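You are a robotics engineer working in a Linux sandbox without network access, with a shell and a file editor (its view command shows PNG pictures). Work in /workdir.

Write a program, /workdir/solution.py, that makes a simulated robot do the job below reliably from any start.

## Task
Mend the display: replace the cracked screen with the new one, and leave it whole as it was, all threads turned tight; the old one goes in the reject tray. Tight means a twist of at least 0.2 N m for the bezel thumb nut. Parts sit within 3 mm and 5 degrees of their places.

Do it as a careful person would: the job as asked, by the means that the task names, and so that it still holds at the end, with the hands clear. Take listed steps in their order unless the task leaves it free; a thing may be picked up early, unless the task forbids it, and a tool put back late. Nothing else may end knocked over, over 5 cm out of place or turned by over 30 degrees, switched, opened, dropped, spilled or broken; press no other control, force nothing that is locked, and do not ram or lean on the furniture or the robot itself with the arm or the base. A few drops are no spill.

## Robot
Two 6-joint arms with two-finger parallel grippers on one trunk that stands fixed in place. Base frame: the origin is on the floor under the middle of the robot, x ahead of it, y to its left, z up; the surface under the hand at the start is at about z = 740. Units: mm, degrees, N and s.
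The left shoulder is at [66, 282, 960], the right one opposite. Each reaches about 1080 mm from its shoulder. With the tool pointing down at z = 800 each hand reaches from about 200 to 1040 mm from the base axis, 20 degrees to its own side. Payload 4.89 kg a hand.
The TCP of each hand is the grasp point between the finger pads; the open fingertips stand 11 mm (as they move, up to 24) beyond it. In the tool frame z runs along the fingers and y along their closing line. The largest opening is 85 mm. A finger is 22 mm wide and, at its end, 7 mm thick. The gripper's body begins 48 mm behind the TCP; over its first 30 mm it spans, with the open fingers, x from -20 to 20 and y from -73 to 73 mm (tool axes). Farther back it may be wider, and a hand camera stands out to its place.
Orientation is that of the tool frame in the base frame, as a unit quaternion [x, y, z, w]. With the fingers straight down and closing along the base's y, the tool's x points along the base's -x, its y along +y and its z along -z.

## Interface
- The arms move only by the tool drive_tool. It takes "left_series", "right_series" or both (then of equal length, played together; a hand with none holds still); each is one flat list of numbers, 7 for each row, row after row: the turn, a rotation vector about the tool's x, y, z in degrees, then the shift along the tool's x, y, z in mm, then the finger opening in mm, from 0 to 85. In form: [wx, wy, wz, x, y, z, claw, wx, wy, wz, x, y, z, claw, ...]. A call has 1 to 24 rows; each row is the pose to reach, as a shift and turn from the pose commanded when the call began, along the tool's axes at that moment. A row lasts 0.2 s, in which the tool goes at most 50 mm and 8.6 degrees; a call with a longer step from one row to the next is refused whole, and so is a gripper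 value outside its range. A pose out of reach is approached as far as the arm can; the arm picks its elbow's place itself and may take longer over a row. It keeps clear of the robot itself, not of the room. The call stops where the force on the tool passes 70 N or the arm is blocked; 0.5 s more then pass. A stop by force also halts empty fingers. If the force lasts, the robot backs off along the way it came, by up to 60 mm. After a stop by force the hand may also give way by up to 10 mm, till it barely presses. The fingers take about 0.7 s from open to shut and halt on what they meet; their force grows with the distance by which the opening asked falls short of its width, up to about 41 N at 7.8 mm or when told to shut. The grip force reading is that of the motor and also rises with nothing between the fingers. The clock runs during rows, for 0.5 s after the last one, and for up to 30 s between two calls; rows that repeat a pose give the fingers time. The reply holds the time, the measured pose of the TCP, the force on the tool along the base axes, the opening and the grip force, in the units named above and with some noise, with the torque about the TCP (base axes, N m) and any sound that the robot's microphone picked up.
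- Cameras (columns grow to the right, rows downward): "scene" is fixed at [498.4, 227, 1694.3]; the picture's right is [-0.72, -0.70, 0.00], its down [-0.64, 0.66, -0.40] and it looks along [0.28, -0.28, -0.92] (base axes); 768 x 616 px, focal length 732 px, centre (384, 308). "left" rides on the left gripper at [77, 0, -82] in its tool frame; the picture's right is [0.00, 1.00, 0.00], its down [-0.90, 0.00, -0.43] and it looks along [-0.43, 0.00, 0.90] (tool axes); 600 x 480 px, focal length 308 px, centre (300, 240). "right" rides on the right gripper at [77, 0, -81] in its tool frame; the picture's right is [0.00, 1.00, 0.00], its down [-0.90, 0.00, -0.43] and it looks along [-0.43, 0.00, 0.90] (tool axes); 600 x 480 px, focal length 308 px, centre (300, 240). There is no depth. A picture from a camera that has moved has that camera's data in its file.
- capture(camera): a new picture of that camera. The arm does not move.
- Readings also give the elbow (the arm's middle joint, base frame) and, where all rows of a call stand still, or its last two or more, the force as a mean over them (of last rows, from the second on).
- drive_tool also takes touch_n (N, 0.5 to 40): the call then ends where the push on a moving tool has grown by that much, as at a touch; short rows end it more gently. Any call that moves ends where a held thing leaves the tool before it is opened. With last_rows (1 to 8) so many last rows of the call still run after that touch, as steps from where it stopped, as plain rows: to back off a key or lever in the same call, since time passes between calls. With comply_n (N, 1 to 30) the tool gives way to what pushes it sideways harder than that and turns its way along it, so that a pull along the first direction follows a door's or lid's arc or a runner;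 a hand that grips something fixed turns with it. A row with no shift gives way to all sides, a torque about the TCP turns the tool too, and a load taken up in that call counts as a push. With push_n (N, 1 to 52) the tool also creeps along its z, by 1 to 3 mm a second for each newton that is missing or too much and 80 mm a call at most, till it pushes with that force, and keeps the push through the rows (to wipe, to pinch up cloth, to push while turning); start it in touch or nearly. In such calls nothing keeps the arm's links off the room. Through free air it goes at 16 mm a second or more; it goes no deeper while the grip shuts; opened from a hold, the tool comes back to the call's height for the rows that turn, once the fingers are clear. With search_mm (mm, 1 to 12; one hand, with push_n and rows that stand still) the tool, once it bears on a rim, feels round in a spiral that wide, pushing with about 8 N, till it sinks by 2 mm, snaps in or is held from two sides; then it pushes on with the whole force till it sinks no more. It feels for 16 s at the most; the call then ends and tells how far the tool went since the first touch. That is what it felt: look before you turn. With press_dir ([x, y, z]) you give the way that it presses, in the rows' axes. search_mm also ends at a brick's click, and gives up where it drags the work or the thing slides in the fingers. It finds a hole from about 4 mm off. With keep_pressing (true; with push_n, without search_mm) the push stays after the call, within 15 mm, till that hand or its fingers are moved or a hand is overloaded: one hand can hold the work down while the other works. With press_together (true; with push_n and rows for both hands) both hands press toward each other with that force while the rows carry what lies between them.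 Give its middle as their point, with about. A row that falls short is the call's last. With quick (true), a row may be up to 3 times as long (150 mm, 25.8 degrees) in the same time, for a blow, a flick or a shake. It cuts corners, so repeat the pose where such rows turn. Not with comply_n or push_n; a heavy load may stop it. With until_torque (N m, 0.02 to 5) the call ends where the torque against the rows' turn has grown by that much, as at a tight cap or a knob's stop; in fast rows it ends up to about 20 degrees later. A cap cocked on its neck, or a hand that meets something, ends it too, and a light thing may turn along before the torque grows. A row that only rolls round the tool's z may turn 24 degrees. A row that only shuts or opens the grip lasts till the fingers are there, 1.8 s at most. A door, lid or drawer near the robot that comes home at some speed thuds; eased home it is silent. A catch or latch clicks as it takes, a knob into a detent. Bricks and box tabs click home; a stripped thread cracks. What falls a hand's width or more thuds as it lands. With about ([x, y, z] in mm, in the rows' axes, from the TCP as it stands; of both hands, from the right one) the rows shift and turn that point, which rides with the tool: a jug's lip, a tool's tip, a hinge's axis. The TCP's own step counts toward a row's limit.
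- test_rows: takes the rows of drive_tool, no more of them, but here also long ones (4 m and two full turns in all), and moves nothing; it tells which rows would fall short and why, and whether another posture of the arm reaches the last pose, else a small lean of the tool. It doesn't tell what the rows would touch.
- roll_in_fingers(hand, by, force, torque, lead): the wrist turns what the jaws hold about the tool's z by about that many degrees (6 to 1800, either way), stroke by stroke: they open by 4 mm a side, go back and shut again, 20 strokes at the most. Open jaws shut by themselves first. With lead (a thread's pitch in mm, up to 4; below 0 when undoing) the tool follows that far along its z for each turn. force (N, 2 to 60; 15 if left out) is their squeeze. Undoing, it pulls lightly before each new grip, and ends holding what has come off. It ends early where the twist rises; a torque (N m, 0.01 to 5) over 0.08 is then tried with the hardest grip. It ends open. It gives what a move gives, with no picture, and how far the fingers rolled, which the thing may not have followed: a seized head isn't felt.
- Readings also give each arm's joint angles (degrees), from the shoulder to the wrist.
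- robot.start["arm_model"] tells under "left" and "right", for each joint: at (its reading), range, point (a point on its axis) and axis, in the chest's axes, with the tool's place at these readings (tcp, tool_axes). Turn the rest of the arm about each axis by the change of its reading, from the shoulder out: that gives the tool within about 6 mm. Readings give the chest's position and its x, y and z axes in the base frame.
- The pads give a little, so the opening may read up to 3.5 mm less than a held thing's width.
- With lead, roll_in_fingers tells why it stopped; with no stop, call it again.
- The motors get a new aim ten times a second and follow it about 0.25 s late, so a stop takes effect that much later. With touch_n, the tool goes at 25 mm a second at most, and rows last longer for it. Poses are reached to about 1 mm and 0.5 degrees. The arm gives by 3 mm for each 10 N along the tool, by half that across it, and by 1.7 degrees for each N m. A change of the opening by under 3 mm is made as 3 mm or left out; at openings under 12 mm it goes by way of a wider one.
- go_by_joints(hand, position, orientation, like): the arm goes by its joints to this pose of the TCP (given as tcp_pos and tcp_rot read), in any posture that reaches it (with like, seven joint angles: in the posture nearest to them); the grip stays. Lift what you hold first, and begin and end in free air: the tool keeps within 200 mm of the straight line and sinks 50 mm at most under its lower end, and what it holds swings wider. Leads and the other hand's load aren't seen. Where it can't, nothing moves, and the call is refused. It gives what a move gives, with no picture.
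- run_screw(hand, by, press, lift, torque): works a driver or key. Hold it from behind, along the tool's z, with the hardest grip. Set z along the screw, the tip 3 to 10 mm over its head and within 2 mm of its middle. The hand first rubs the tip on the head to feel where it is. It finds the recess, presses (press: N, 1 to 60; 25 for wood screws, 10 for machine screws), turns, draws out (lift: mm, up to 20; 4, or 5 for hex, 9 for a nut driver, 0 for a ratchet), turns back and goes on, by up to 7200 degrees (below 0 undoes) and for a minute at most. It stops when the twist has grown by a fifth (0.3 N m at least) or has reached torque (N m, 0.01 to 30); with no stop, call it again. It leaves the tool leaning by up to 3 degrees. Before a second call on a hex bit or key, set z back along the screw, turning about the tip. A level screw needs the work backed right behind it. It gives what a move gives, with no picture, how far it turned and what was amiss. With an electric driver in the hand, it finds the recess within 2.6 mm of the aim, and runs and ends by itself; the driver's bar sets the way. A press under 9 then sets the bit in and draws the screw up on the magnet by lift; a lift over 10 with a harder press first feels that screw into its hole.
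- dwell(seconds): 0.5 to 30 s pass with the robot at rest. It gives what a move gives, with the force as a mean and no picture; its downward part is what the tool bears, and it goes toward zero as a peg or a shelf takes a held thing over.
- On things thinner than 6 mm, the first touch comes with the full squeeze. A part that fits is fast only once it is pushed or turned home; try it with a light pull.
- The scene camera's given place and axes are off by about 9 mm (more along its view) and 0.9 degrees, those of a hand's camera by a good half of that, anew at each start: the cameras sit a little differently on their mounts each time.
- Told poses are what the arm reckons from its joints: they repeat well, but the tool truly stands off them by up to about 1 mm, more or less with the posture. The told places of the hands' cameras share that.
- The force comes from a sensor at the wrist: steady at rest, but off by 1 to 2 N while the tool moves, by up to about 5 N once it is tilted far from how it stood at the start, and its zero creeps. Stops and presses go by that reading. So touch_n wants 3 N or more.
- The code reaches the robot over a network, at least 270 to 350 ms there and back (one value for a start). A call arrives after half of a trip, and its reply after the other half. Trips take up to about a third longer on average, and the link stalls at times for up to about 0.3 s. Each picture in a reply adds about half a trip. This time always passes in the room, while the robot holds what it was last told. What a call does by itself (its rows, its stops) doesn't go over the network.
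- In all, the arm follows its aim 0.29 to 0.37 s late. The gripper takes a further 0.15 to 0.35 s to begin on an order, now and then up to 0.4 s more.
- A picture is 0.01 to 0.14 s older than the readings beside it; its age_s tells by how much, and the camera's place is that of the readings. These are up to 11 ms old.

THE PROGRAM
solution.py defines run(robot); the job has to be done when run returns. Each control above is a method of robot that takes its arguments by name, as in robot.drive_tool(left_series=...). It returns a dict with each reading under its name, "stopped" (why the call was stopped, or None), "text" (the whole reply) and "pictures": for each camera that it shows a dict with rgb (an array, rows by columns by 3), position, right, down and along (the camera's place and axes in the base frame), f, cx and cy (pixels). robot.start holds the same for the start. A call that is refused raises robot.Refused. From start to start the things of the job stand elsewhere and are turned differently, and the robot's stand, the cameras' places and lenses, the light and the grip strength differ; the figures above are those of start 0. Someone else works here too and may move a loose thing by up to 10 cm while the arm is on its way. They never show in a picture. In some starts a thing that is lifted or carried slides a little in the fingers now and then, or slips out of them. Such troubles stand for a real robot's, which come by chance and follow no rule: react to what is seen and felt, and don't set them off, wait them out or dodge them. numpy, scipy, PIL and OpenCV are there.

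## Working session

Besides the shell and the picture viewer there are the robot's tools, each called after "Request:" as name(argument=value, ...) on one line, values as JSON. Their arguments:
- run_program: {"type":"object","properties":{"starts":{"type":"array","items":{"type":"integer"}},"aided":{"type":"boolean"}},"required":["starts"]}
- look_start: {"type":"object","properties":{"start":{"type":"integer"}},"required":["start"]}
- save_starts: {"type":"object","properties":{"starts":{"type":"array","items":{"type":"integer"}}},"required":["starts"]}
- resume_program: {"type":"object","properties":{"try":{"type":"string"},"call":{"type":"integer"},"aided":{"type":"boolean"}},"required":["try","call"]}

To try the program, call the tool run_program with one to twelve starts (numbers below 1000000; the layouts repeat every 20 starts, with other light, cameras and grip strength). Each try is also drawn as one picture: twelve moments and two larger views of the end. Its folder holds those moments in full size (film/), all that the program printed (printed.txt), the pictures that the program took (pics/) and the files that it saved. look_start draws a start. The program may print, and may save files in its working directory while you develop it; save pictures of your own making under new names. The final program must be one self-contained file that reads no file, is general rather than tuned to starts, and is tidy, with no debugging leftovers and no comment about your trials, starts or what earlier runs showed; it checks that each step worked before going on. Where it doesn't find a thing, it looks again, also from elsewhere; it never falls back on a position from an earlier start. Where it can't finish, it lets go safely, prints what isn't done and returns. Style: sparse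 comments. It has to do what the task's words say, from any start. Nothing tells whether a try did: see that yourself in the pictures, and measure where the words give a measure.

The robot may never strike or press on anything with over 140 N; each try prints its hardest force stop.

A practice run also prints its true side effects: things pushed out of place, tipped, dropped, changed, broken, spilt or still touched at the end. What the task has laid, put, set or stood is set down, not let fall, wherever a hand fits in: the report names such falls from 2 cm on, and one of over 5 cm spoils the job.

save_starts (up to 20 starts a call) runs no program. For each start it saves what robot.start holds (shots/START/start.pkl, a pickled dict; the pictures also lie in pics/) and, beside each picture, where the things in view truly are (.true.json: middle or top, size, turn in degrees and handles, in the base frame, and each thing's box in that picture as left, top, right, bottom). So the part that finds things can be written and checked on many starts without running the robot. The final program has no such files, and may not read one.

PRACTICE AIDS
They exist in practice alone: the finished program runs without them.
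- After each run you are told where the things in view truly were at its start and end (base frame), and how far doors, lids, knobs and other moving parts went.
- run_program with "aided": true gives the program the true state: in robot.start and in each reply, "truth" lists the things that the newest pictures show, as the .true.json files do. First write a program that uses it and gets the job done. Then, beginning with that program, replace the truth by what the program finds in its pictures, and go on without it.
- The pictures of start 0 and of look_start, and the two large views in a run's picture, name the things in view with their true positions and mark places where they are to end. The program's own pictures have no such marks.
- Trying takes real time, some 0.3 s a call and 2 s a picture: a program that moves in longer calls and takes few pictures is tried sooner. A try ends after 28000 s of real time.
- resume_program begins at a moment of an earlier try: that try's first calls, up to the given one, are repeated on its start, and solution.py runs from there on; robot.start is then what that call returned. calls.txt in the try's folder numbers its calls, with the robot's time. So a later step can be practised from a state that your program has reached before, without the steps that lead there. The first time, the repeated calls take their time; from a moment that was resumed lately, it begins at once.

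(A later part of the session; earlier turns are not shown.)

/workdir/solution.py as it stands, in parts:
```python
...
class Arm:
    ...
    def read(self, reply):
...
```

```bash
cd /workdir; cat dev/arm.py
```

```text
# ---------------------------------------------------------------- arms

SHORT = "it fell short"


class Arm:
    """One arm: the pose it was last told (aim), its readings, its camera and what it holds."""

    def __init__(self, robot, name):
        self.robot, self.name, self.side = robot, name, 1 if name == "left" else -1
        self.outward = 180 - 90 * self.side
        self.root = np.add(robot.start["chest position"], robot.start["arm_model"][name]["point"][0])
        self.read(robot.start)
        self.aim, self.claw = self.pose, min(self.opening, 85.0)
        self.mount = self.pose.inv() * camera_pose(robot.start["pictures"][name])
        self.fix = np.zeros(6)
        self.site = self.load = self.grip = None

    def read(self, reply):
        position, rotation, force, moment, self.opening, joints = (
            reply[f"{self.name}_{key}"]
            for key in ("tcp_pos", "tcp_rot", "wrist_force", "moment", "opening", "joint angles"))
        self.pose = Pose(position, Rot.from_quat(rotation))
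        self.force, self.moment = np.array(reply.get(f"{self.name}_mean force", force)), np.array(moment)
        self.mid_heading = 180 - self.side * joints[0]
        self.heading = self.mid_heading + self.side * joints[6]
        self.stopped = reply["stopped"]

    def spare_reach(self, tool):
        """How much farther out the hand could go from this pose."""
        wrist = tool.shifted(z=-242).p - self.root
        return np.hypot(np.sqrt(817 ** 2 - wrist[2] ** 2) + 100, 133) - np.linalg.norm(wrist[:2])

    def within_reach(self, tool):
        return Pose(tool.p + unit((self.root - tool.p) * [1, 1, 0]) * max(0.0, 12 - self.spare_reach(tool)), tool.R)

    def leaning_in(self, tool, spare):
        """The pose leaned toward the shoulder, as far as it takes to have so much reach to spare."""
        axis = unit(np.cross(UP, self.root - tool.p))
        poses = [Pose(tool.p, Rot.from_rotvec(axis * lean, degrees=True) * tool.R) for lean in range(0, 25, 4)]
        return next((pose for pose in poses if self.spare_reach(pose) > spare), poses[-1])

    def play(self, poses, turns=None, **options):
        """Run poses as rows, and keep track of the aim where the call stops early."""
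        steps = [self.aim.inv() * pose for pose in poses]
        turns = turns or [step.R.as_rotvec(degrees=True) for step in steps]
        series = [float(v) for step, turn in zip(steps, turns) for v in (*turn, *step.p, self.claw)]
        self.read(self.robot.drive_tool(**{f"{self.name}_series": series}, **options))
        start, self.aim = self.aim, poses[-1]
        if self.stopped:
            way = self.aim.p - start.p
            share = np.clip((self.pose.p - start.p) @ way / max(way @ way, 1e-6), 0, 1)
            turn = Rot.from_euler("z", wrap(self.pose.yaw - self.aim.yaw) * (abs(turns[-1][2]) > 5), degrees=True)
            self.aim = Pose(start.p + share * way, turn * self.aim.R)
        if np.linalg.norm(self.aim.p - self.pose.p) > 5 or abs(wrap(self.aim.yaw - self.pose.yaw)) > 3:
            self.aim, self.stopped = self.pose, self.stopped or SHORT
        if self.load and self.opening < self.load.kind.width - 6:
            self.lose()

    def lose(self):
        part, self.load = self.load, None
        part.pose, part.misses = flat(self.aim.at(self.grip.p), (self.aim * self.grip).yaw), 1
        raise Retry(f"the {part.name} slipped out of the fingers")

    def move(self, goal, claw=None, step=35.0, touch=None):
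        """Go straight to a pose, the wrist turning within its range. Returns whether it touched."""
        self.claw = self.claw if claw is None else claw
        start = self.aim
        heading = self.heading + wrap(start.yaw - self.heading)
        turn = wrap(goal.yaw - heading)
        if abs(heading + turn - self.mid_heading) > 172 and abs(turn) > 10:
            turn -= 360 * np.sign(turn)
        leans = [(hanging(p.p, p.yaw).inv() * p).R.as_rotvec(degrees=True) for p in (start, goal)]
        way = goal.p - start.p
        rows = int(max(np.linalg.norm(way) / step, (abs(turn) + np.linalg.norm(leans[1] - leans[0])) / 8)) + 1
        path = [hanging(start.p + way * t, heading + turn * t).nudged([0, 0, 0, *(leans[0] * (1 - t) + leans[1] * t)])
                for t in np.arange(1, rows + 1) / rows]
        path += [] if touch else path[-1:] * 2
        for row in range(0, len(path), 20):
            self.play(path[row:row + 20], **({"touch_n": touch} if touch else {}))
            if self.stopped and touch and self.stopped != SHORT:
                return True
            if self.stopped:
                raise Retry(f"the {self.name} arm was stopped: {self.stopped}")
        if not touch and np.linalg.norm(way) > 10:
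            drift = self.aim.inv() * self.pose
            self.aim = self.aim.nudged(0.2 * np.r_[drift.p, drift.R.as_rotvec(degrees=True)])
        return False

    def lift(self, height, step=35.0):
        self.move(self.aim.raised(height), step=step)

    def feel(self):
        """The force on the hand at rest."""
        self.play([self.aim] * 3)
        return self.force

    def set_claw(self, opening):
        self.claw = opening
        self.play([self.aim])

    def roll(self, angle, step, climb, **options):
        """Turn the hand about its own axis, counter-clockwise from above, while it climbs."""
        rows = int(np.ceil(abs(angle) / step))
        turns = [np.array([0.0, 0.0, -angle * i / rows]) for i in range(1, rows + 1)]
        self.play([self.aim.nudged([0, 0, climb * t[2] / angle, *t]) for t in turns], turns, **options)

    def wind_to(self, heading, climb=0.0):
        angle = heading - self.heading - wrap(self.aim.yaw - self.heading)
        if abs(angle) > 0.5:
            self.roll(angle, 23.5, climb)

    def look(self):
        """A new picture. The camera's place is counted from the TCP's reading, so that both share their errors."""
        picture = self.robot.capture(camera=self.name)["pictures"][self.name]
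        self.pose = Pose(self.pose.p, camera_pose(picture).R * self.mount.R.inv())
        view = View(picture, self.pose * self.mount, self.fix)
        view.hide_gripper(self.pose, self.opening)
        return view

    def travel(self, tool, claw=None):
        """Go to a pose, or above it, with the fingertips clear of all work."""
        z = self.site.p[2] + CLEAR
        if self.aim.p[2] < z - 2:
            self.move(self.within_reach(self.aim.at_height(z)))
        self.move(self.within_reach(tool.at_height(max(tool.p[2], z))), claw)

    def straddle(self, goal, width, depth):
        """Bring the open fingers down beside a part and near to it. Returns whether they stand free."""
        above = goal.shifted(z=-depth - 8)
        self.travel(above, width + 14)
        free = self.force
        if self.move(above, step=5, touch=5) or self.move(goal, step=3, touch=5):
            return False
        self.claw = width + 6
        for _ in range(4):
            if np.linalg.norm(self.feel() - free) > 3.5:
                return False
            if abs(goal.p[2] - self.pose.p[2]) < 0.5:
                break
            self.lift(0.7 * (goal.p[2] - self.pose.p[2]))
        return True

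    def drag(self, way, push=6.0):
        """Go sideways while the fingertips press down."""
        path = [Pose(self.aim.p + way * t, self.aim.R) for t in np.linspace(0, 1, 24)]
        self.play(path, push_n=push)
        self.aim = path[-1].at_height(self.pose.p[2] - 0.3 * push)

    def probe(self, p, span):
        """The height of the top near a point, felt with shut fingers."""
        touching = hanging(p + UP * tip(0), self.outward)
        self.move(touching.at_height(self.aim.p[2]), 0)
        if not self.move(touching.raised(-span), step=2, touch=4):
            raise Retry("the fingers did not feel the nut")
        self.lift(-1)
        top = self.pose.p[2] - tip(0)
        self.lift(12)
        return top

    def loosen(self):
        """Open fingers that are shut on anything but the load, and draw them back."""
        if not self.load and self.claw == 0:
            self.set_claw(min(85.0, self.opening + 12))
            self.move(self.aim.shifted(z=-25), step=10)

    def release(self):
        part, self.load = self.load, None
        part.pose = self.pose * self.grip
        self.set_claw(part.kind.width + 12)
        self.lift(part.kind.bite + 8, step=8)
```

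```bash
cd /workdir; sed -n 1,300p dev/job.py
```

```text
# ---------------------------------------------------------------- the job

class Part:
    """A part: its height in the display, where it was last known to be, and where it may be put down."""

    def __init__(self, name, kind, seat=None, cracked=None):
        self.name, self.kind, self.seat, self.cracked = name, kind, seat, cracked
        self.pose = self.home = self.target = None
        self.misses = self.drags = self.gap = 0
        self.hemmed = self.astray = False


def on_board(arm, ahead, left, up):
    """A level pose along the display, counted from the board under the display's middle."""
    return flat(arm.site.at([ahead, left, up]), arm.site.yaw + 90)


def first(results):
    return next(filter(None, results), None)


def next_offset(tried):
    """The offset at which a part most likely goes in, given those at which it did not."""
    grid = np.stack(np.mgrid[-30:31, -30:31], -1) / 10
    chance = np.exp(-np.linalg.norm(grid, axis=2) / 0.55)
    for offset in tried:
        chance *= 1 - 0.93 * np.exp(-(np.linalg.norm(grid - offset, axis=2) / 0.6) ** 4)
    return grid.reshape(-1, 2)[cv2.GaussianBlur(chance, (0, 0), 3).argmax()]


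class Job:
    def __init__(self, robot):
        self.robot = robot
        self.left, self.right = Arm(robot, "left"), Arm(robot, "right")
        self.nuts = {arm: Part(f"{arm.name} nut", NUT, NUT_TOP) for arm in (self.left, self.right)}
        self.bezel = Part("bezel", BEZEL, BEZEL_TOP)
        self.window = Part("window", WINDOW, WINDOW_TOP)
        self.old = Part("cracked screen", SCREEN, SCREEN_TOP, cracked=True)
        self.new = Part("new screen", SCREEN, SCREEN_TOP, cracked=False)
        self.tray = Part("tray", TRAY)
        self.rails = Part("rails", RAILS)
        self.busy = None

    def steps(self):
        left, right = self.left, self.right
        return [("find the display with the left hand", self.survey, left),
                ("find the display with the right hand", self.survey, right),
                ("take the right nut off", self.remove_nut, right),
                ("take the left nut off", self.remove_nut, left),
                ("take the bezel off", self.park, left, self.bezel, 35),
                ("take the window out", self.park, left, self.window, -48),
                ("put the cracked screen in the tray", self.reject, right),
                ("put the new screen in", self.refit, right, self.new, EMPTY_HOUSING),
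                ("put the window back", self.refit, left, self.window, HOUSING),
                ("put the bezel back", self.refit, left, self.bezel, HOUSING),
                ("screw the left nut on", self.screw_on, left),
                ("screw the right nut on", self.screw_on, right),
                ("turn the right nut snug", self.tighten, right, SNUG),
                ("tighten the left nut", self.tighten, left, TIGHT),
                ("tighten the right nut", self.tighten, right, TIGHT),
                ("check the left nut", self.tighten, left, TIGHT)]

    # ---- finding things

    def rough_display(self, arm):
        """Yield likely places of the display: from the first pictures, then from new ones."""
        if self.left.site:
            yield on_board(self.left, 0, 0, BEZEL_TOP)
        middle = flat((750, 0, BOARD_Z + BEZEL_TOP), 90)
        views = {name: View(picture) for name, picture in self.robot.start["pictures"].items()}
        for hand in (self.left, self.right):
            views[hand.name].hide_gripper(views[hand.name].told * hand.mount.inv(), 85)
        found = [candidates([view], DISPLAY, middle, 300, 45, 1)[0] for view in views.values()]
        yield from (pose for score, pose in sorted(found, key=lambda c: -c[0]) if score > 0.35)
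        for x, y in ((750, 50), (650, 200), (850, 200), (650, -50)):
            arm.move(arm.within_reach(hanging([x, y * arm.side, BOARD_Z + 280], 180)), 85)
            yield candidates([arm.look()], DISPLAY, middle, 300, 90, 1)[0][1].facing(90)

    def survey(self, arm):
        """Find the display, and true up the hand's camera on it from several sides and by touch."""
        for rough in self.rough_display(arm):
            arm.move(arm.within_reach(hanging(rough.p + UP * 130, arm.outward)), 85)
            display = spot(arm.look(), DISPLAY, rough, 70, 20)
            if display:
                break
        else:
            raise Retry("the display is not to be seen")
        fits = [display]
        for turn, ahead, out, height in ((180, 0, 0, 75), (90, 35, -50, 85), (90, 35, 60, 85), (0, 0, 65, 110),
                                         (0, -55, 10, 90), (0, 0, 0, 70)):
            p = display.p + [ahead, out * arm.side, height]
            arm.move(arm.within_reach(hanging(p, arm.outward + turn * arm.side)))
            fits.append(spot(arm.look(), DISPLAY, display, 25, 6))
        fits = [found for found in fits if found and found.tilt < 3]
        if len(fits) < 6:
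            raise Retry("the display does not show clearly")
        arm.fix, display, _ = calibrate(fits, flat(display.p, display.yaw))
        arm.lift(10)
        board = arm.probe(display.at([arm.side * STUD, 0, NUT_TOP - BEZEL_TOP]), 14) - NUT_TOP
        arm.fix, display, misfit = calibrate(fits, display.at_height(board + BEZEL_TOP))
        if misfit > 0.6:
            raise Retry("the pictures of the display do not agree")
        arm.site = flat(display.at_height(board).p, display.yaw - 90)
        self.nuts[arm].pose = on_board(arm, 0, STUD * arm.side, NUT_TOP)
        self.nuts[arm].home = on_board(arm, -80, STUD * arm.side, NUT.height)
        if arm is self.left:
            for part in (self.bezel, self.window, self.old):
                part.pose = on_board(arm, 0, 0, part.seat)
            self.new.pose = on_board(arm, -60, -260, RAIL_TOP + SCREEN.height)
            self.tray.pose = on_board(arm, 70, -250, TRAY_RIM)
            self.rails.pose = flat(arm.site.at([50, 250, RAIL_TOP]), arm.site.yaw)

    @staticmethod
    def look_at(arm, p, height, heading=None):
        arm.travel(hanging(p + UP * height, heading or arm.outward), None if arm.load else 85)
        return arm.look()

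    def view_display(self, arm):
        return self.look_at(arm, arm.site.at([0, 8 * arm.side, 0]), CLEAR)

    def close_look(self, arm, part, pose):
        kind = part.kind
        heading = arm.outward if kind is RAILS else self.heading(arm, part, pose)
        aside = flat(pose.p, heading).at([-55 * kind.round, 0, 0])
        height = max(arm.site.p[2] + CLEAR - pose.p[2], 60) + 50 * (kind in (TRAY, RAILS))
        return self.look_at(arm, aside, height, heading)

    def roam(self, arm, last):
        """Yield wide views round a place, each with the pose that it looks at."""
        for dx, dy in ((0, 0), (-70, 80), (70, 80), (70, -80), (-70, -80), (0, -160), (0, 160), (-150, 0), (150, 0)):
            p = last.at_height(arm.site.p[2] + 15).p + [dx, dy, 0]
            yield self.look_at(arm, p, 165), flat(p, last.yaw)

    def search(self, arm, part):
        """Look for a part where it was last seen and then round about, and measure it from close by."""
        kind, last = part.kind, part.pose
        lowest = arm.site.p[2] + kind.height

        def plausible(pose):
            if part.cracked is not None and (crack_share(pose.view, pose) > 0.025) != part.cracked:
                return False
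            return pose.tilt < 70 and -14 < pose.p[2] - lowest < 55

        def spot_in(view, near, radius, turn):
            if arm.load:
                view.hide((arm.pose * arm.grip).at(arm.load.kind.corners(2)))
            return spot(view, kind, near, radius, turn, [lowest + z for z in kind.levels], plausible)

        found = spot_in(arm.look() if arm.load else self.close_look(arm, part, last), last, 40, 24)
        roughs = filter(None, (spot_in(view, near, 150, 90) for view, near in self.roam(arm, last)))
        return found or first(spot_in(self.close_look(arm, part, rough), rough, 20, 12) for rough in roughs)

    def search_nut(self, arm, nut):
        """A nut that does not stand where it was left may lie any way up, and is looked at from three sides."""
        last = nut.pose
        heights = [arm.site.p[2] + z + 13 for z in NUT.levels]
        others = [other.pose for other in self.nuts.values() if other is not nut]
        tried = list(others)

        def fits(views, near, radius, besides):
            found = tumbled_nuts(views, near, radius, heights)
            return [pose for pose in found if all(apart(pose, other) > 22 for other in besides)]

        def sure(pose):
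            ahead, _, up = arm.site.inv().at(pose.at([0, 0, -NUT.height / 2]))
            return pose.support > 0.55 and pose.lead > 100 and up > 6 + TABLE * (abs(ahead) > 100)

        def examine(near):
            tried.append(near)
            stands = [flat(near.p, arm.outward).at([ahead, left, 0]) for ahead, left in ((-50, 0), (0, 55), (0, -55))]
            found = first(filter(sure, fits([self.look_at(arm, p, 60) for p in stands], near, 60, others)))
            return fit(found.view, NUT, flat(found.p, 0), LEVEL) if found and found.tilt < 20 else found

        if last.tilt < 20 and not nut.misses:
            found = best_fit(self.close_look(arm, nut, last), NUT, [last], lambda pose: apart(pose, last) < 3)
            if found:
                return found
        roughs = (first(fits([view], near, 150, tried)) for view, near in self.roam(arm, last))
        return examine(last) or first(examine(rough) for rough in roughs if rough and rough.support > 0.7)

    def find(self, arm, part):
        kind = part.kind
        found = self.search_nut(arm, part) if kind is NUT else self.search(arm, part)
        if not found:
            raise Retry(f"the {part.name} is not to be seen")
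        seated = apart(found, arm.site) < 4 or self.on_stud(arm, found)
        heights = [part.seat + part.gap] if seated else [kind.height + z for z in kind.rests]
        part.pose = levelled(found, kind, arm.site.p[2] + np.array(heights))
        return part.pose

    @staticmethod
    def on_stud(arm, pose):
        return apart(pose, on_board(arm, 0, STUD * arm.side, 0)) < 3.5

    @staticmethod
    def heading(arm, part, pose):
        if part.kind.round:
            return arm.outward + arm.side * (0, 0, 90, 0, 45, 135)[part.misses % 6]
        heading = pose.facing(arm.outward).yaw
        return heading if 40 < heading < 320 else (heading + 180) % 360

    # ---- handling things

    def take(self, arm, part):
        if not arm.load:
            self.find(arm, part)
            self.grasp(arm, part)

    def shove(self, arm, part, way):
        """Drag a part a little way with the fingertips on its top."""
        opening = max(part.kind.width - 22, 0)
        on_top = hanging(part.pose.p, self.heading(arm, part, part.pose))
        touching = arm.leaning_in(on_top, 40).shifted(z=-tip(opening))
        arm.travel(touching.raised(25), opening)
        if arm.move(touching.raised(-5), step=3, touch=3.5):
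            arm.drag(unit(way * [1, 1, 0]) * 28)
        arm.lift(25, step=10)

    def make_room(self, arm, part):
        """Drag a part aside that lies askew or leaves no room for a finger: downhill, or else off the display."""
        across, roll = part.pose.R.apply([0, 1, 0]), part.pose.slopes[1]
        side = -roll if abs(roll) > 6 else across @ (part.pose.p - arm.site.p) * (-1 if part.drags % 3 == 2 else 1)
        part.drags += 1
        part.hemmed = False
        self.shove(arm, part, across * np.sign(side))
        self.find(arm, part)

    def draw_near(self, arm, part):
        """Drag a part toward the shoulder, or along the display where that is in the way."""
        beside = abs(arm.site.inv().at(part.pose.p)[1]) < 110 + part.kind.length / 2
        self.shove(arm, part, arm.site.R.apply([0, arm.side, 0]) if beside else arm.root - part.pose.p)

    @staticmethod
    def grip_pose(arm, part, found):
        """Where to take a part: elsewhere along it after misses, and within reach both here and at the display."""
        kind, pitch = part.kind, found.slopes[0]
        wanted = (0, 0, 26, -26, 42, -42)[part.misses % 6] * (1 if pitch >= 0 else -1)
        bite = kind.bite - 5 * (kind.round and part.misses > 1)
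        for lean in (0, 8, -8, 16, -16, 24, -24):
            back = tip(kind.width) - bite + 0.15 * abs(lean)
            for place in [0] if kind.round else sorted(range(-42, 43, 2), key=lambda place: abs(place - wanted)):
                goal = found.nudged([place, 0, 0, 0, lean, 0]) * Pose([0, 0, back], FLIP)
                seated = hanging(arm.site.at([0, (STUD if kind.round else place) * arm.side, CLEAR]), 0)
                if arm.spare_reach(goal) > 8 and arm.spare_reach(seated) > 12:
                    return goal
        return None

    def grasp(self, arm, part):
        kind = part.kind
        lies_low = part.pose.at(kind.corners())[:, 2].min() < arm.site.p[2] + RAIL_TOP + 3
        if lies_low and not kind.round and (part.hemmed or abs(part.pose.slopes[1]) > 15):
            self.make_room(arm, part)
        heading = self.heading(arm, part, part.pose)
        found = flat(part.pose.p, heading) if kind.round else part.pose.facing(heading)
        goal = self.grip_pose(arm, part, found)
        if not goal:
            self.draw_near(arm, part)
            raise Retry(f"the {part.name} was out of reach")
        part.misses += 1
        part.hemmed = not arm.straddle(goal, kind.width, kind.bite)
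        if part.hemmed:
            raise Retry(f"the fingers met something beside the {part.name}")
        empty = arm.force
        arm.set_claw(0)
        if not -3.5 < arm.opening - kind.width < 1.6:
            raise Retry(f"the fingers missed the {part.name}")
        if np.hypot(*(arm.force - empty)[:2]) > 1.5:
            arm.move(Pose(arm.pose.p, arm.aim.R).at_height(arm.aim.p[2]))
        start = arm.aim
        arm.load, arm.grip = part, Pose((arm.pose.inv() * found).p * [1, 0, 1], goal.R.inv() * found.R)
        arm.lift(8, step=2.5)
        if arm.feel()[2] < empty[2] - 2.2:
            arm.move(start, step=2.5, touch=5)
            arm.load = None
            raise Retry(f"something came along with the {part.name}")
        part.misses = 0

    @staticmethod
    def check_grip(arm):
        view = arm.look()
        arm.grip = arm.pose.inv() * held_pose(view, arm.load.kind, arm.pose * arm.grip)

    def carry(self, arm, target):
        """Bring the held part above its target: lengthwise and over the studs at the display, lower beyond it."""
        kind, held = arm.load.kind, arm.aim * arm.grip

        def height(pose):
            ahead, left, _ = np.abs(arm.site.inv().at(pose.p))
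            near = ahead < 45 + kind.width / 2 and left < 120 + kind.length / 2
            return arm.site.p[2] + (STUD_TOP if near else TRAY_RIM) + 8 + kind.height

        way = [target]
        if not kind.round and min(apart(pose, arm.site) for pose in (held, target)) < 30 < apart(held, target):
            way.insert(0, on_board(arm, 0, arm.side * (115 + kind.length / 2), 0).facing(target.yaw))
        rise = max(height(held), height(way[0]) - 25) - held.at(kind.corners())[:, 2].min() - kind.height
        if rise > 1:
            arm.lift(rise, step=20)
        self.check_grip(arm)
```

```bash
cd /workdir; sed -n 300,600p dev/job.py; cat dev/build.py
```

```text
        self.check_grip(arm)
        held = arm.aim * arm.grip
        if held.tilt > 2:
            arm.move(flat(held.p, held.yaw) * arm.grip.inv())
        for pose in way:
            if arm.move(pose.at_height(height(pose)) * arm.grip.inv(), step=10, touch=6):
                arm.lift(10)
                raise Retry(f"something is in the way of the {arm.load.name}")
            self.check_grip(arm)

    @staticmethod
    def lower(arm, target, above, below):
        """Lower the held part till it bears, slowly near the target. Returns how far above it the part is then."""
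        goal = target * arm.grip.inv()
        if not arm.move(goal.raised(above), step=4, touch=4) and not arm.move(goal.raised(-below), step=1.2, touch=3.5):
            raise Retry(f"the {arm.load.name} found nothing to rest on")
        return arm.pose.p[2] - goal.p[2]

    def set_down(self, arm, target):
        target = target.facing(arm.outward)
        self.carry(arm, target)
        if self.lower(arm, target, 5, 20) > 10:
            arm.load.home = Pose(target.p + arm.site.R.apply([-45, 0, 0]), target.R)
            raise Retry(f"something is in the way of the {arm.load.name}")
        arm.release()

    def insert(self, arm, target, rim):
        """Lower the held part into its seat, which begins rim above the target, feeling round for it."""
        part = arm.load
        target = target.facing(arm.outward).shifted(x=part.kind.bias)
        self.carry(arm, target)
        tried, lag = [], np.zeros(2)
        for _ in range(12):
            offset = next_offset(tried) - lag
            goal = Pose(target.p + [*offset, 0], target.R)
            if tried:
                arm.move(goal.raised(rim + 3) * arm.grip.inv())
            if self.lower(arm, goal, rim + 2, 4) < 2.6:
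                return
            tried.append(((arm.pose * arm.grip).p - target.p)[:2])
            lag = np.clip((lag + 2 * (tried[-1] - offset)) / 3, -1, 1)
            arm.lift(4)
            self.check_grip(arm)
        self.set_down(arm, part.home)
        part.astray = False
        raise Retry(f"the {part.name} does not go in")

    # ---- the flat parts

    def park(self, arm, part, ahead):
        if not part.home:
            rails = self.find(arm, self.rails).facing(0)
            part.home = flat(rails.at([ahead, 0, part.kind.height]), rails.yaw + 90)
        self.take(arm, part)
        self.set_down(arm, part.home)

    def rejected(self, arm):
        tray = self.find(arm, self.tray)
        corners = tray.inv().at(self.find(arm, self.old).at(SCREEN.corners()))
        return (np.abs(corners[:, :2]) < [TRAY.length / 2, TRAY.width / 2]).all() and corners[:, 2].max() < 2

    def reject(self, arm):
        if not arm.load:
            if self.rejected(arm):
                return
            self.grasp(arm, self.old)
        self.carry(arm, self.tray.pose.facing(arm.outward))
        self.set_down(arm, self.find(arm, self.tray).raised(TRAY_FLOOR + SCREEN.height - TRAY_RIM))
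        if not self.rejected(arm):
            raise Retry("the cracked screen does not lie in the tray")

    def find_housing(self, arm, kind):
        """Measure the open housing. If it has shifted, both arms count from its new place."""
        near = on_board(arm, 0, 0, PCB_TOP)
        for height in (CLEAR, CLEAR + 40):
            view = self.look_at(arm, arm.site.at([0, 8 * arm.side, 0]), height)
            found = best_fit(view, kind, (near.shifted(x, y) for x, y in spiral(16, 4)))
            if found:
                if apart(found, near) > 2:
                    for hand in (self.left, self.right):
                        hand.site = found * near.inv() * hand.site
                return found
        raise Retry("the housing does not show clearly")

    def refit(self, arm, part, housing):
        if part.astray:
            self.take(arm, part)
            self.set_down(arm, part.home)
            part.astray = False
        target = self.find_housing(arm, housing).raised(part.seat - PCB_TOP)
        found = self.find(arm, part)
        part.home = part.home or flat(found.p, found.yaw)
        self.grasp(arm, part)
        part.astray = True
        self.insert(arm, target, 16 if part is self.bezel else CRADLE_TOP - part.seat + part.kind.height)
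        arm.release()
        if not lies_at(self.view_display(arm), part.kind, target):
            raise Retry(f"the {part.name} does not lie in its seat")

    # ---- the nuts

    def turn_up(self, arm, nut):
        """Bring a toppled nut to its place, the head inward; from there, turn it up as far as the hand can lean."""
        pose, inward = nut.pose, arm.outward + 180
        x, y, z = pose.R.apply(UP)
        azimuth = inward if pose.tilt > 165 else np.degrees(np.arctan2(y, x))
        offsets = [k * arm.side for k in (0, -180, -90, -45, -135)]
        offsets = [k for k in offsets if abs(wrap(azimuth + k - arm.mid_heading)) < 155]
        offset = offsets[max(nut.misses - 2, 0) % len(offsets)]
        ready = apart(pose, nut.home) < 30 and abs(wrap(azimuth - inward)) < 25 and nut.misses < 2
        lean, turn = (-20, min(pose.tilt - 90 * (pose.tilt > 105), 80)) if ready else (0, 0)
        bite = min(13 * np.hypot(x, y) + 6 * abs(z) - 6, 6) - 4.5 * (nut.misses > 1)

        def hold(head, heading, lean):
            return hanging(head, heading).nudged([0, 0, 0, 0, lean, 0]).shifted(3, 0, bite - tip(NUT.width))

        nut.misses += 1
        if not arm.straddle(hold(pose.at([0, 0, -HEAD / 2]), azimuth + offset, lean), NUT.width, NUT.height):
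            raise Retry(f"the fingers met something beside the {nut.name}")
        arm.set_claw(0)
        if not 10 < arm.opening < 30:
            raise Retry(f"the fingers missed the {nut.name}")
        nut.pose, nut.misses = Pose(nut.home.p, pose.R), 0
        goal = hold(nut.home.at([0, 0, -HEAD / 2]), inward + offset, lean + turn)
        high = max(arm.site.p[2] + CLEAR + 20, arm.aim.p[2] + 20)
        arm.move(arm.aim.at_height(high), step=10)
        arm.move(goal.at_height(high), step=10)
        if not arm.move(goal.raised(8), step=4, touch=4):
            arm.move(goal.raised(-12), step=1.2, touch=3.5)
        arm.set_claw(NUT_GAP)
        arm.lift(30, step=8)

    def upright_nut(self, arm):
        nut = self.nuts[arm]
        for _ in range(8):
            if self.find(arm, nut).tilt < 20:
                return nut.pose
            self.turn_up(arm, nut)
        raise Retry(f"the {nut.name} does not stay upright")

    def reach_nut(self, arm):
        """Put the open fingers round the nut on its stud."""
        nut = self.nuts[arm]
        top = nut.pose.at_height(arm.site.p[2] + NUT_TOP + nut.gap)
        arm.travel(hanging(top.p + UP * (tip(NUT.width) + 8), arm.outward), NUT_GAP)
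        if arm.move(arm.aim.raised(-8 - NUT.bite), step=3, touch=5):
            raise Retry(f"the fingers met something beside the {nut.name}")

    @staticmethod
    def regrip_nut(arm, angle):
        """Take the nut anew with the wrist wound back. Returns the twist that the open hand reads."""
        if arm.claw != NUT_GAP:
            arm.set_claw(NUT_GAP)
        arm.wind_to(arm.mid_heading + angle)
        idle = arm.moment[2]
        arm.set_claw(0)
        if abs(arm.opening - NUT.width) > 3.5:
            raise Retry("the fingers missed the nut")
        return idle

    def measure_gap(self, arm):
        """Let go of the nut and feel how far it stands above its old height."""
        nut = self.nuts[arm]
        arm.set_claw(NUT_GAP)
        arm.lift(NUT.bite + 12)
        seat = nut.pose.at_height(arm.site.p[2] + NUT_TOP)
        nut.gap = arm.probe(seat.raised(nut.gap).p, 8) - seat.p[2]
        return nut.gap

    def undo_nut(self, arm):
        nut = self.nuts[arm]
        self.reach_nut(arm)
        empty = arm.feel()[2]
        for _ in range(12):
            self.regrip_nut(arm, -STROKE / 2)
            gap = min(nut.gap + PITCH * STROKE / 360, THREAD)
            arm.roll(STROKE, 23.6, gap - nut.gap)
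            nut.gap = gap
            if gap == THREAD and self.nut_lifts_off(arm, empty):
                arm.load, arm.grip = nut, Pose([0, 0, tip(NUT.width) - NUT.bite], FLIP)
                return
        raise Retry(f"the {nut.name} does not come off")

    @staticmethod
    def nut_lifts_off(arm, empty):
        """Lift the nut off its stud, unless the display's weight hangs on it."""
        start = arm.aim
        for height in (3.5, PILOT + 3):
            arm.move(start.raised(height), step=1.5)
            if arm.feel()[2] < empty - 1.7:
                arm.move(start, step=1.5)
                return False
        return True

    def remove_nut(self, arm):
        nut = self.nuts[arm]
        if not arm.load:
            if self.on_stud(arm, self.upright_nut(arm)):
                self.undo_nut(arm)
            else:
                self.grasp(arm, nut)
        self.set_down(arm, nut.home)

    def start_nut(self, arm):
        """Set the nut on its stud. It stays in the fingers."""
        nut = self.nuts[arm]
        if not arm.load:
            near = on_board(arm, 0, arm.side * STUD, STUD_TOP)
            guesses = [near.shifted(x, y) for x, y in spiral(3, 1.5)]
            stud = best_fit(self.view_display(arm), STUD_END, guesses, lambda pose: apart(pose, near) < 4)
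            nut.target = (stud or near).raised(NUT.height - PILOT)
            if self.on_stud(arm, self.upright_nut(arm)):
                return self.reach_nut(arm)
            self.grasp(arm, nut)
        self.insert(arm, nut.target, PILOT)
        arm.load, nut.pose, nut.gap = None, arm.pose * arm.grip, THREAD

    def screw_on(self, arm):
        """Run the nut down till it nearly bears. One nut tightened alone would tip the bezel."""
        nut = self.nuts[arm]
        self.start_nut(arm)
        for _ in range(5):
            angle, jammed = (0.88 * nut.gap - 0.1) / PITCH * 360, False
            while angle > 1 and not jammed:
                self.regrip_nut(arm, STROKE / 2)
                stroke = min(angle, STROKE)
                arm.roll(-stroke, 23.6, -PITCH * stroke / 360, until_torque=0.2)
                nut.gap -= PITCH * stroke / 360
                angle, jammed = angle - stroke, arm.stopped
            if abs(self.measure_gap(arm)) < 0.5 or -1.5 < nut.gap < 0:
                return
            if jammed and nut.gap > 1.5:
                self.undo_nut(arm)
                break
            self.reach_nut(arm)
        raise Retry(f"the {nut.name} does not run down")

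    def tighten(self, arm, torque):
        """Turn the nut on in small steps, till the hand feels the torque or slips at well over the one asked for."""
        nut = self.nuts[arm]
        self.reach_nut(arm)
        idle = self.regrip_nut(arm, STROKE / 2)
        twists = []
        for _ in range(int(STROKE / 5)):
            arm.roll(-5, 5, 0)
            twists.append(arm.moment[2] - idle)
            if twists[-1] >= torque or max(twists) > ENOUGH and np.argmax(twists) < len(twists) - 14:
                break
        gap = self.measure_gap(arm)
        if max(twists) < min(torque, ENOUGH):
            raise Retry(f"the {nut.name} does not get tight")
        if not -1.5 < gap < 0.8:
            raise Retry(f"the {nut.name} is not at its old height")

    # ---- running

    @staticmethod
    def retire(arm):
        if arm.site:
            arm.travel(hanging(arm.site.at([-170, 330 * arm.side, 200]), 180), 85)

    def attempt(self, step, arm, *args):
        for _ in range(TRIES):
            try:
                if self.busy and self.busy is not arm:
                    self.retire(self.busy)
                self.busy = arm
                arm.loosen()
                return step(arm, *args)
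            except Retry as why:
                print(f"Setback: {why}.")
        raise Failed(f"{TRIES} setbacks in one step")

    def let_go(self):
        """Put down what is held, and take the hand clear."""
        arm = self.busy
        with suppress(Retry):
            if arm.load and arm.load.home:
                self.set_down(arm, arm.load.home)
        with suppress(Retry):
            if arm.load:
                arm.move(arm.aim.raised(-120), step=2, touch=3.5)
                arm.release()
        with suppress(Retry):
            arm.loosen()
            self.retire(arm)


def run(robot):
    job = Job(robot)
    steps = job.steps()
    try:
        while steps:
            job.attempt(*steps[0][1:])
            steps.pop(0)
    except (Failed, robot.Refused) as why:
        print(f"Giving up: {why}.")
    job.let_go()
    print(f"Not done: {'; '.join(step[0] for step in steps)}." if steps else "The display is mended.")
"""build.py final | debug [state.pkl [stop_step]] [extra=file]"""
import sys,pickle,numpy as np,re
src=''.join(open(f'/workdir/dev/{n}.py').read() for n in ('vision','arm','job'))
args=[a for a in sys.argv[1:] if '=' not in a]; opts=dict(a.split('=') for a in sys.argv[1:] if '=' in a)
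if args[0]=='final':
    src=''.join(l for l in src.splitlines(True) if '# DEBUG' not in l)
else:
    res=None; stop=None
    if len(args)>1:
        d=pickle.load(open(args[1],'rb')); n=int(re.search(r'start(\d+)',args[1]).group(1))%20
        st=pickle.load(open(f'/workdir/shots/{n}/start.pkl','rb')); st.pop('truth',None)
        for p in st['pictures'].values(): p['rgb']=np.zeros((8,8,3),'uint8')
        d['start']=st; res=pickle.dumps(d); print('resume after call',d['call'],'step',d['step'])
        stop=int(args[2]) if len(args)>2 else None
    src+=f'\n_RESUME={res!r}\n_STOP={stop!r}\n'+open('/workdir/dev/debug.py').read()
    if 'extra' in opts: src+=open(opts['extra']).read()
open('/workdir/solution.py','w').write(src)
compile(src,'s','exec')
```

```bash
cd /workdir; python dev/build.py final; wc solution.py; awk 'length>120{print FILENAME": "FNR": "length}' solution.py; grep -n "DEBUG\|truth\|open(" solution.py; python - <<'E'
import ast,re
src=open('/workdir/solution.py').read()
t=ast.parse(src)
names=set()
for n in ast.walk(t):
    if isinstance(n,(ast.FunctionDef,ast.ClassDef)): names.add(n.name)
    if isinstance(n,ast.Name) and isinstance(n.ctx,ast.Store): names.add(n.id)
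    if isinstance(n,ast.Attribute) and isinstance(n.ctx,ast.Store): names.add(n.attr)
    if isinstance(n,ast.arg): names.add(n.arg)
for k in sorted(names):
    if len(re.findall(r'\b'+k+r'\b',src))<2: print('unused',k)
E
```

```text
 1275  7397 59976 solution.py
unused __mul__
```

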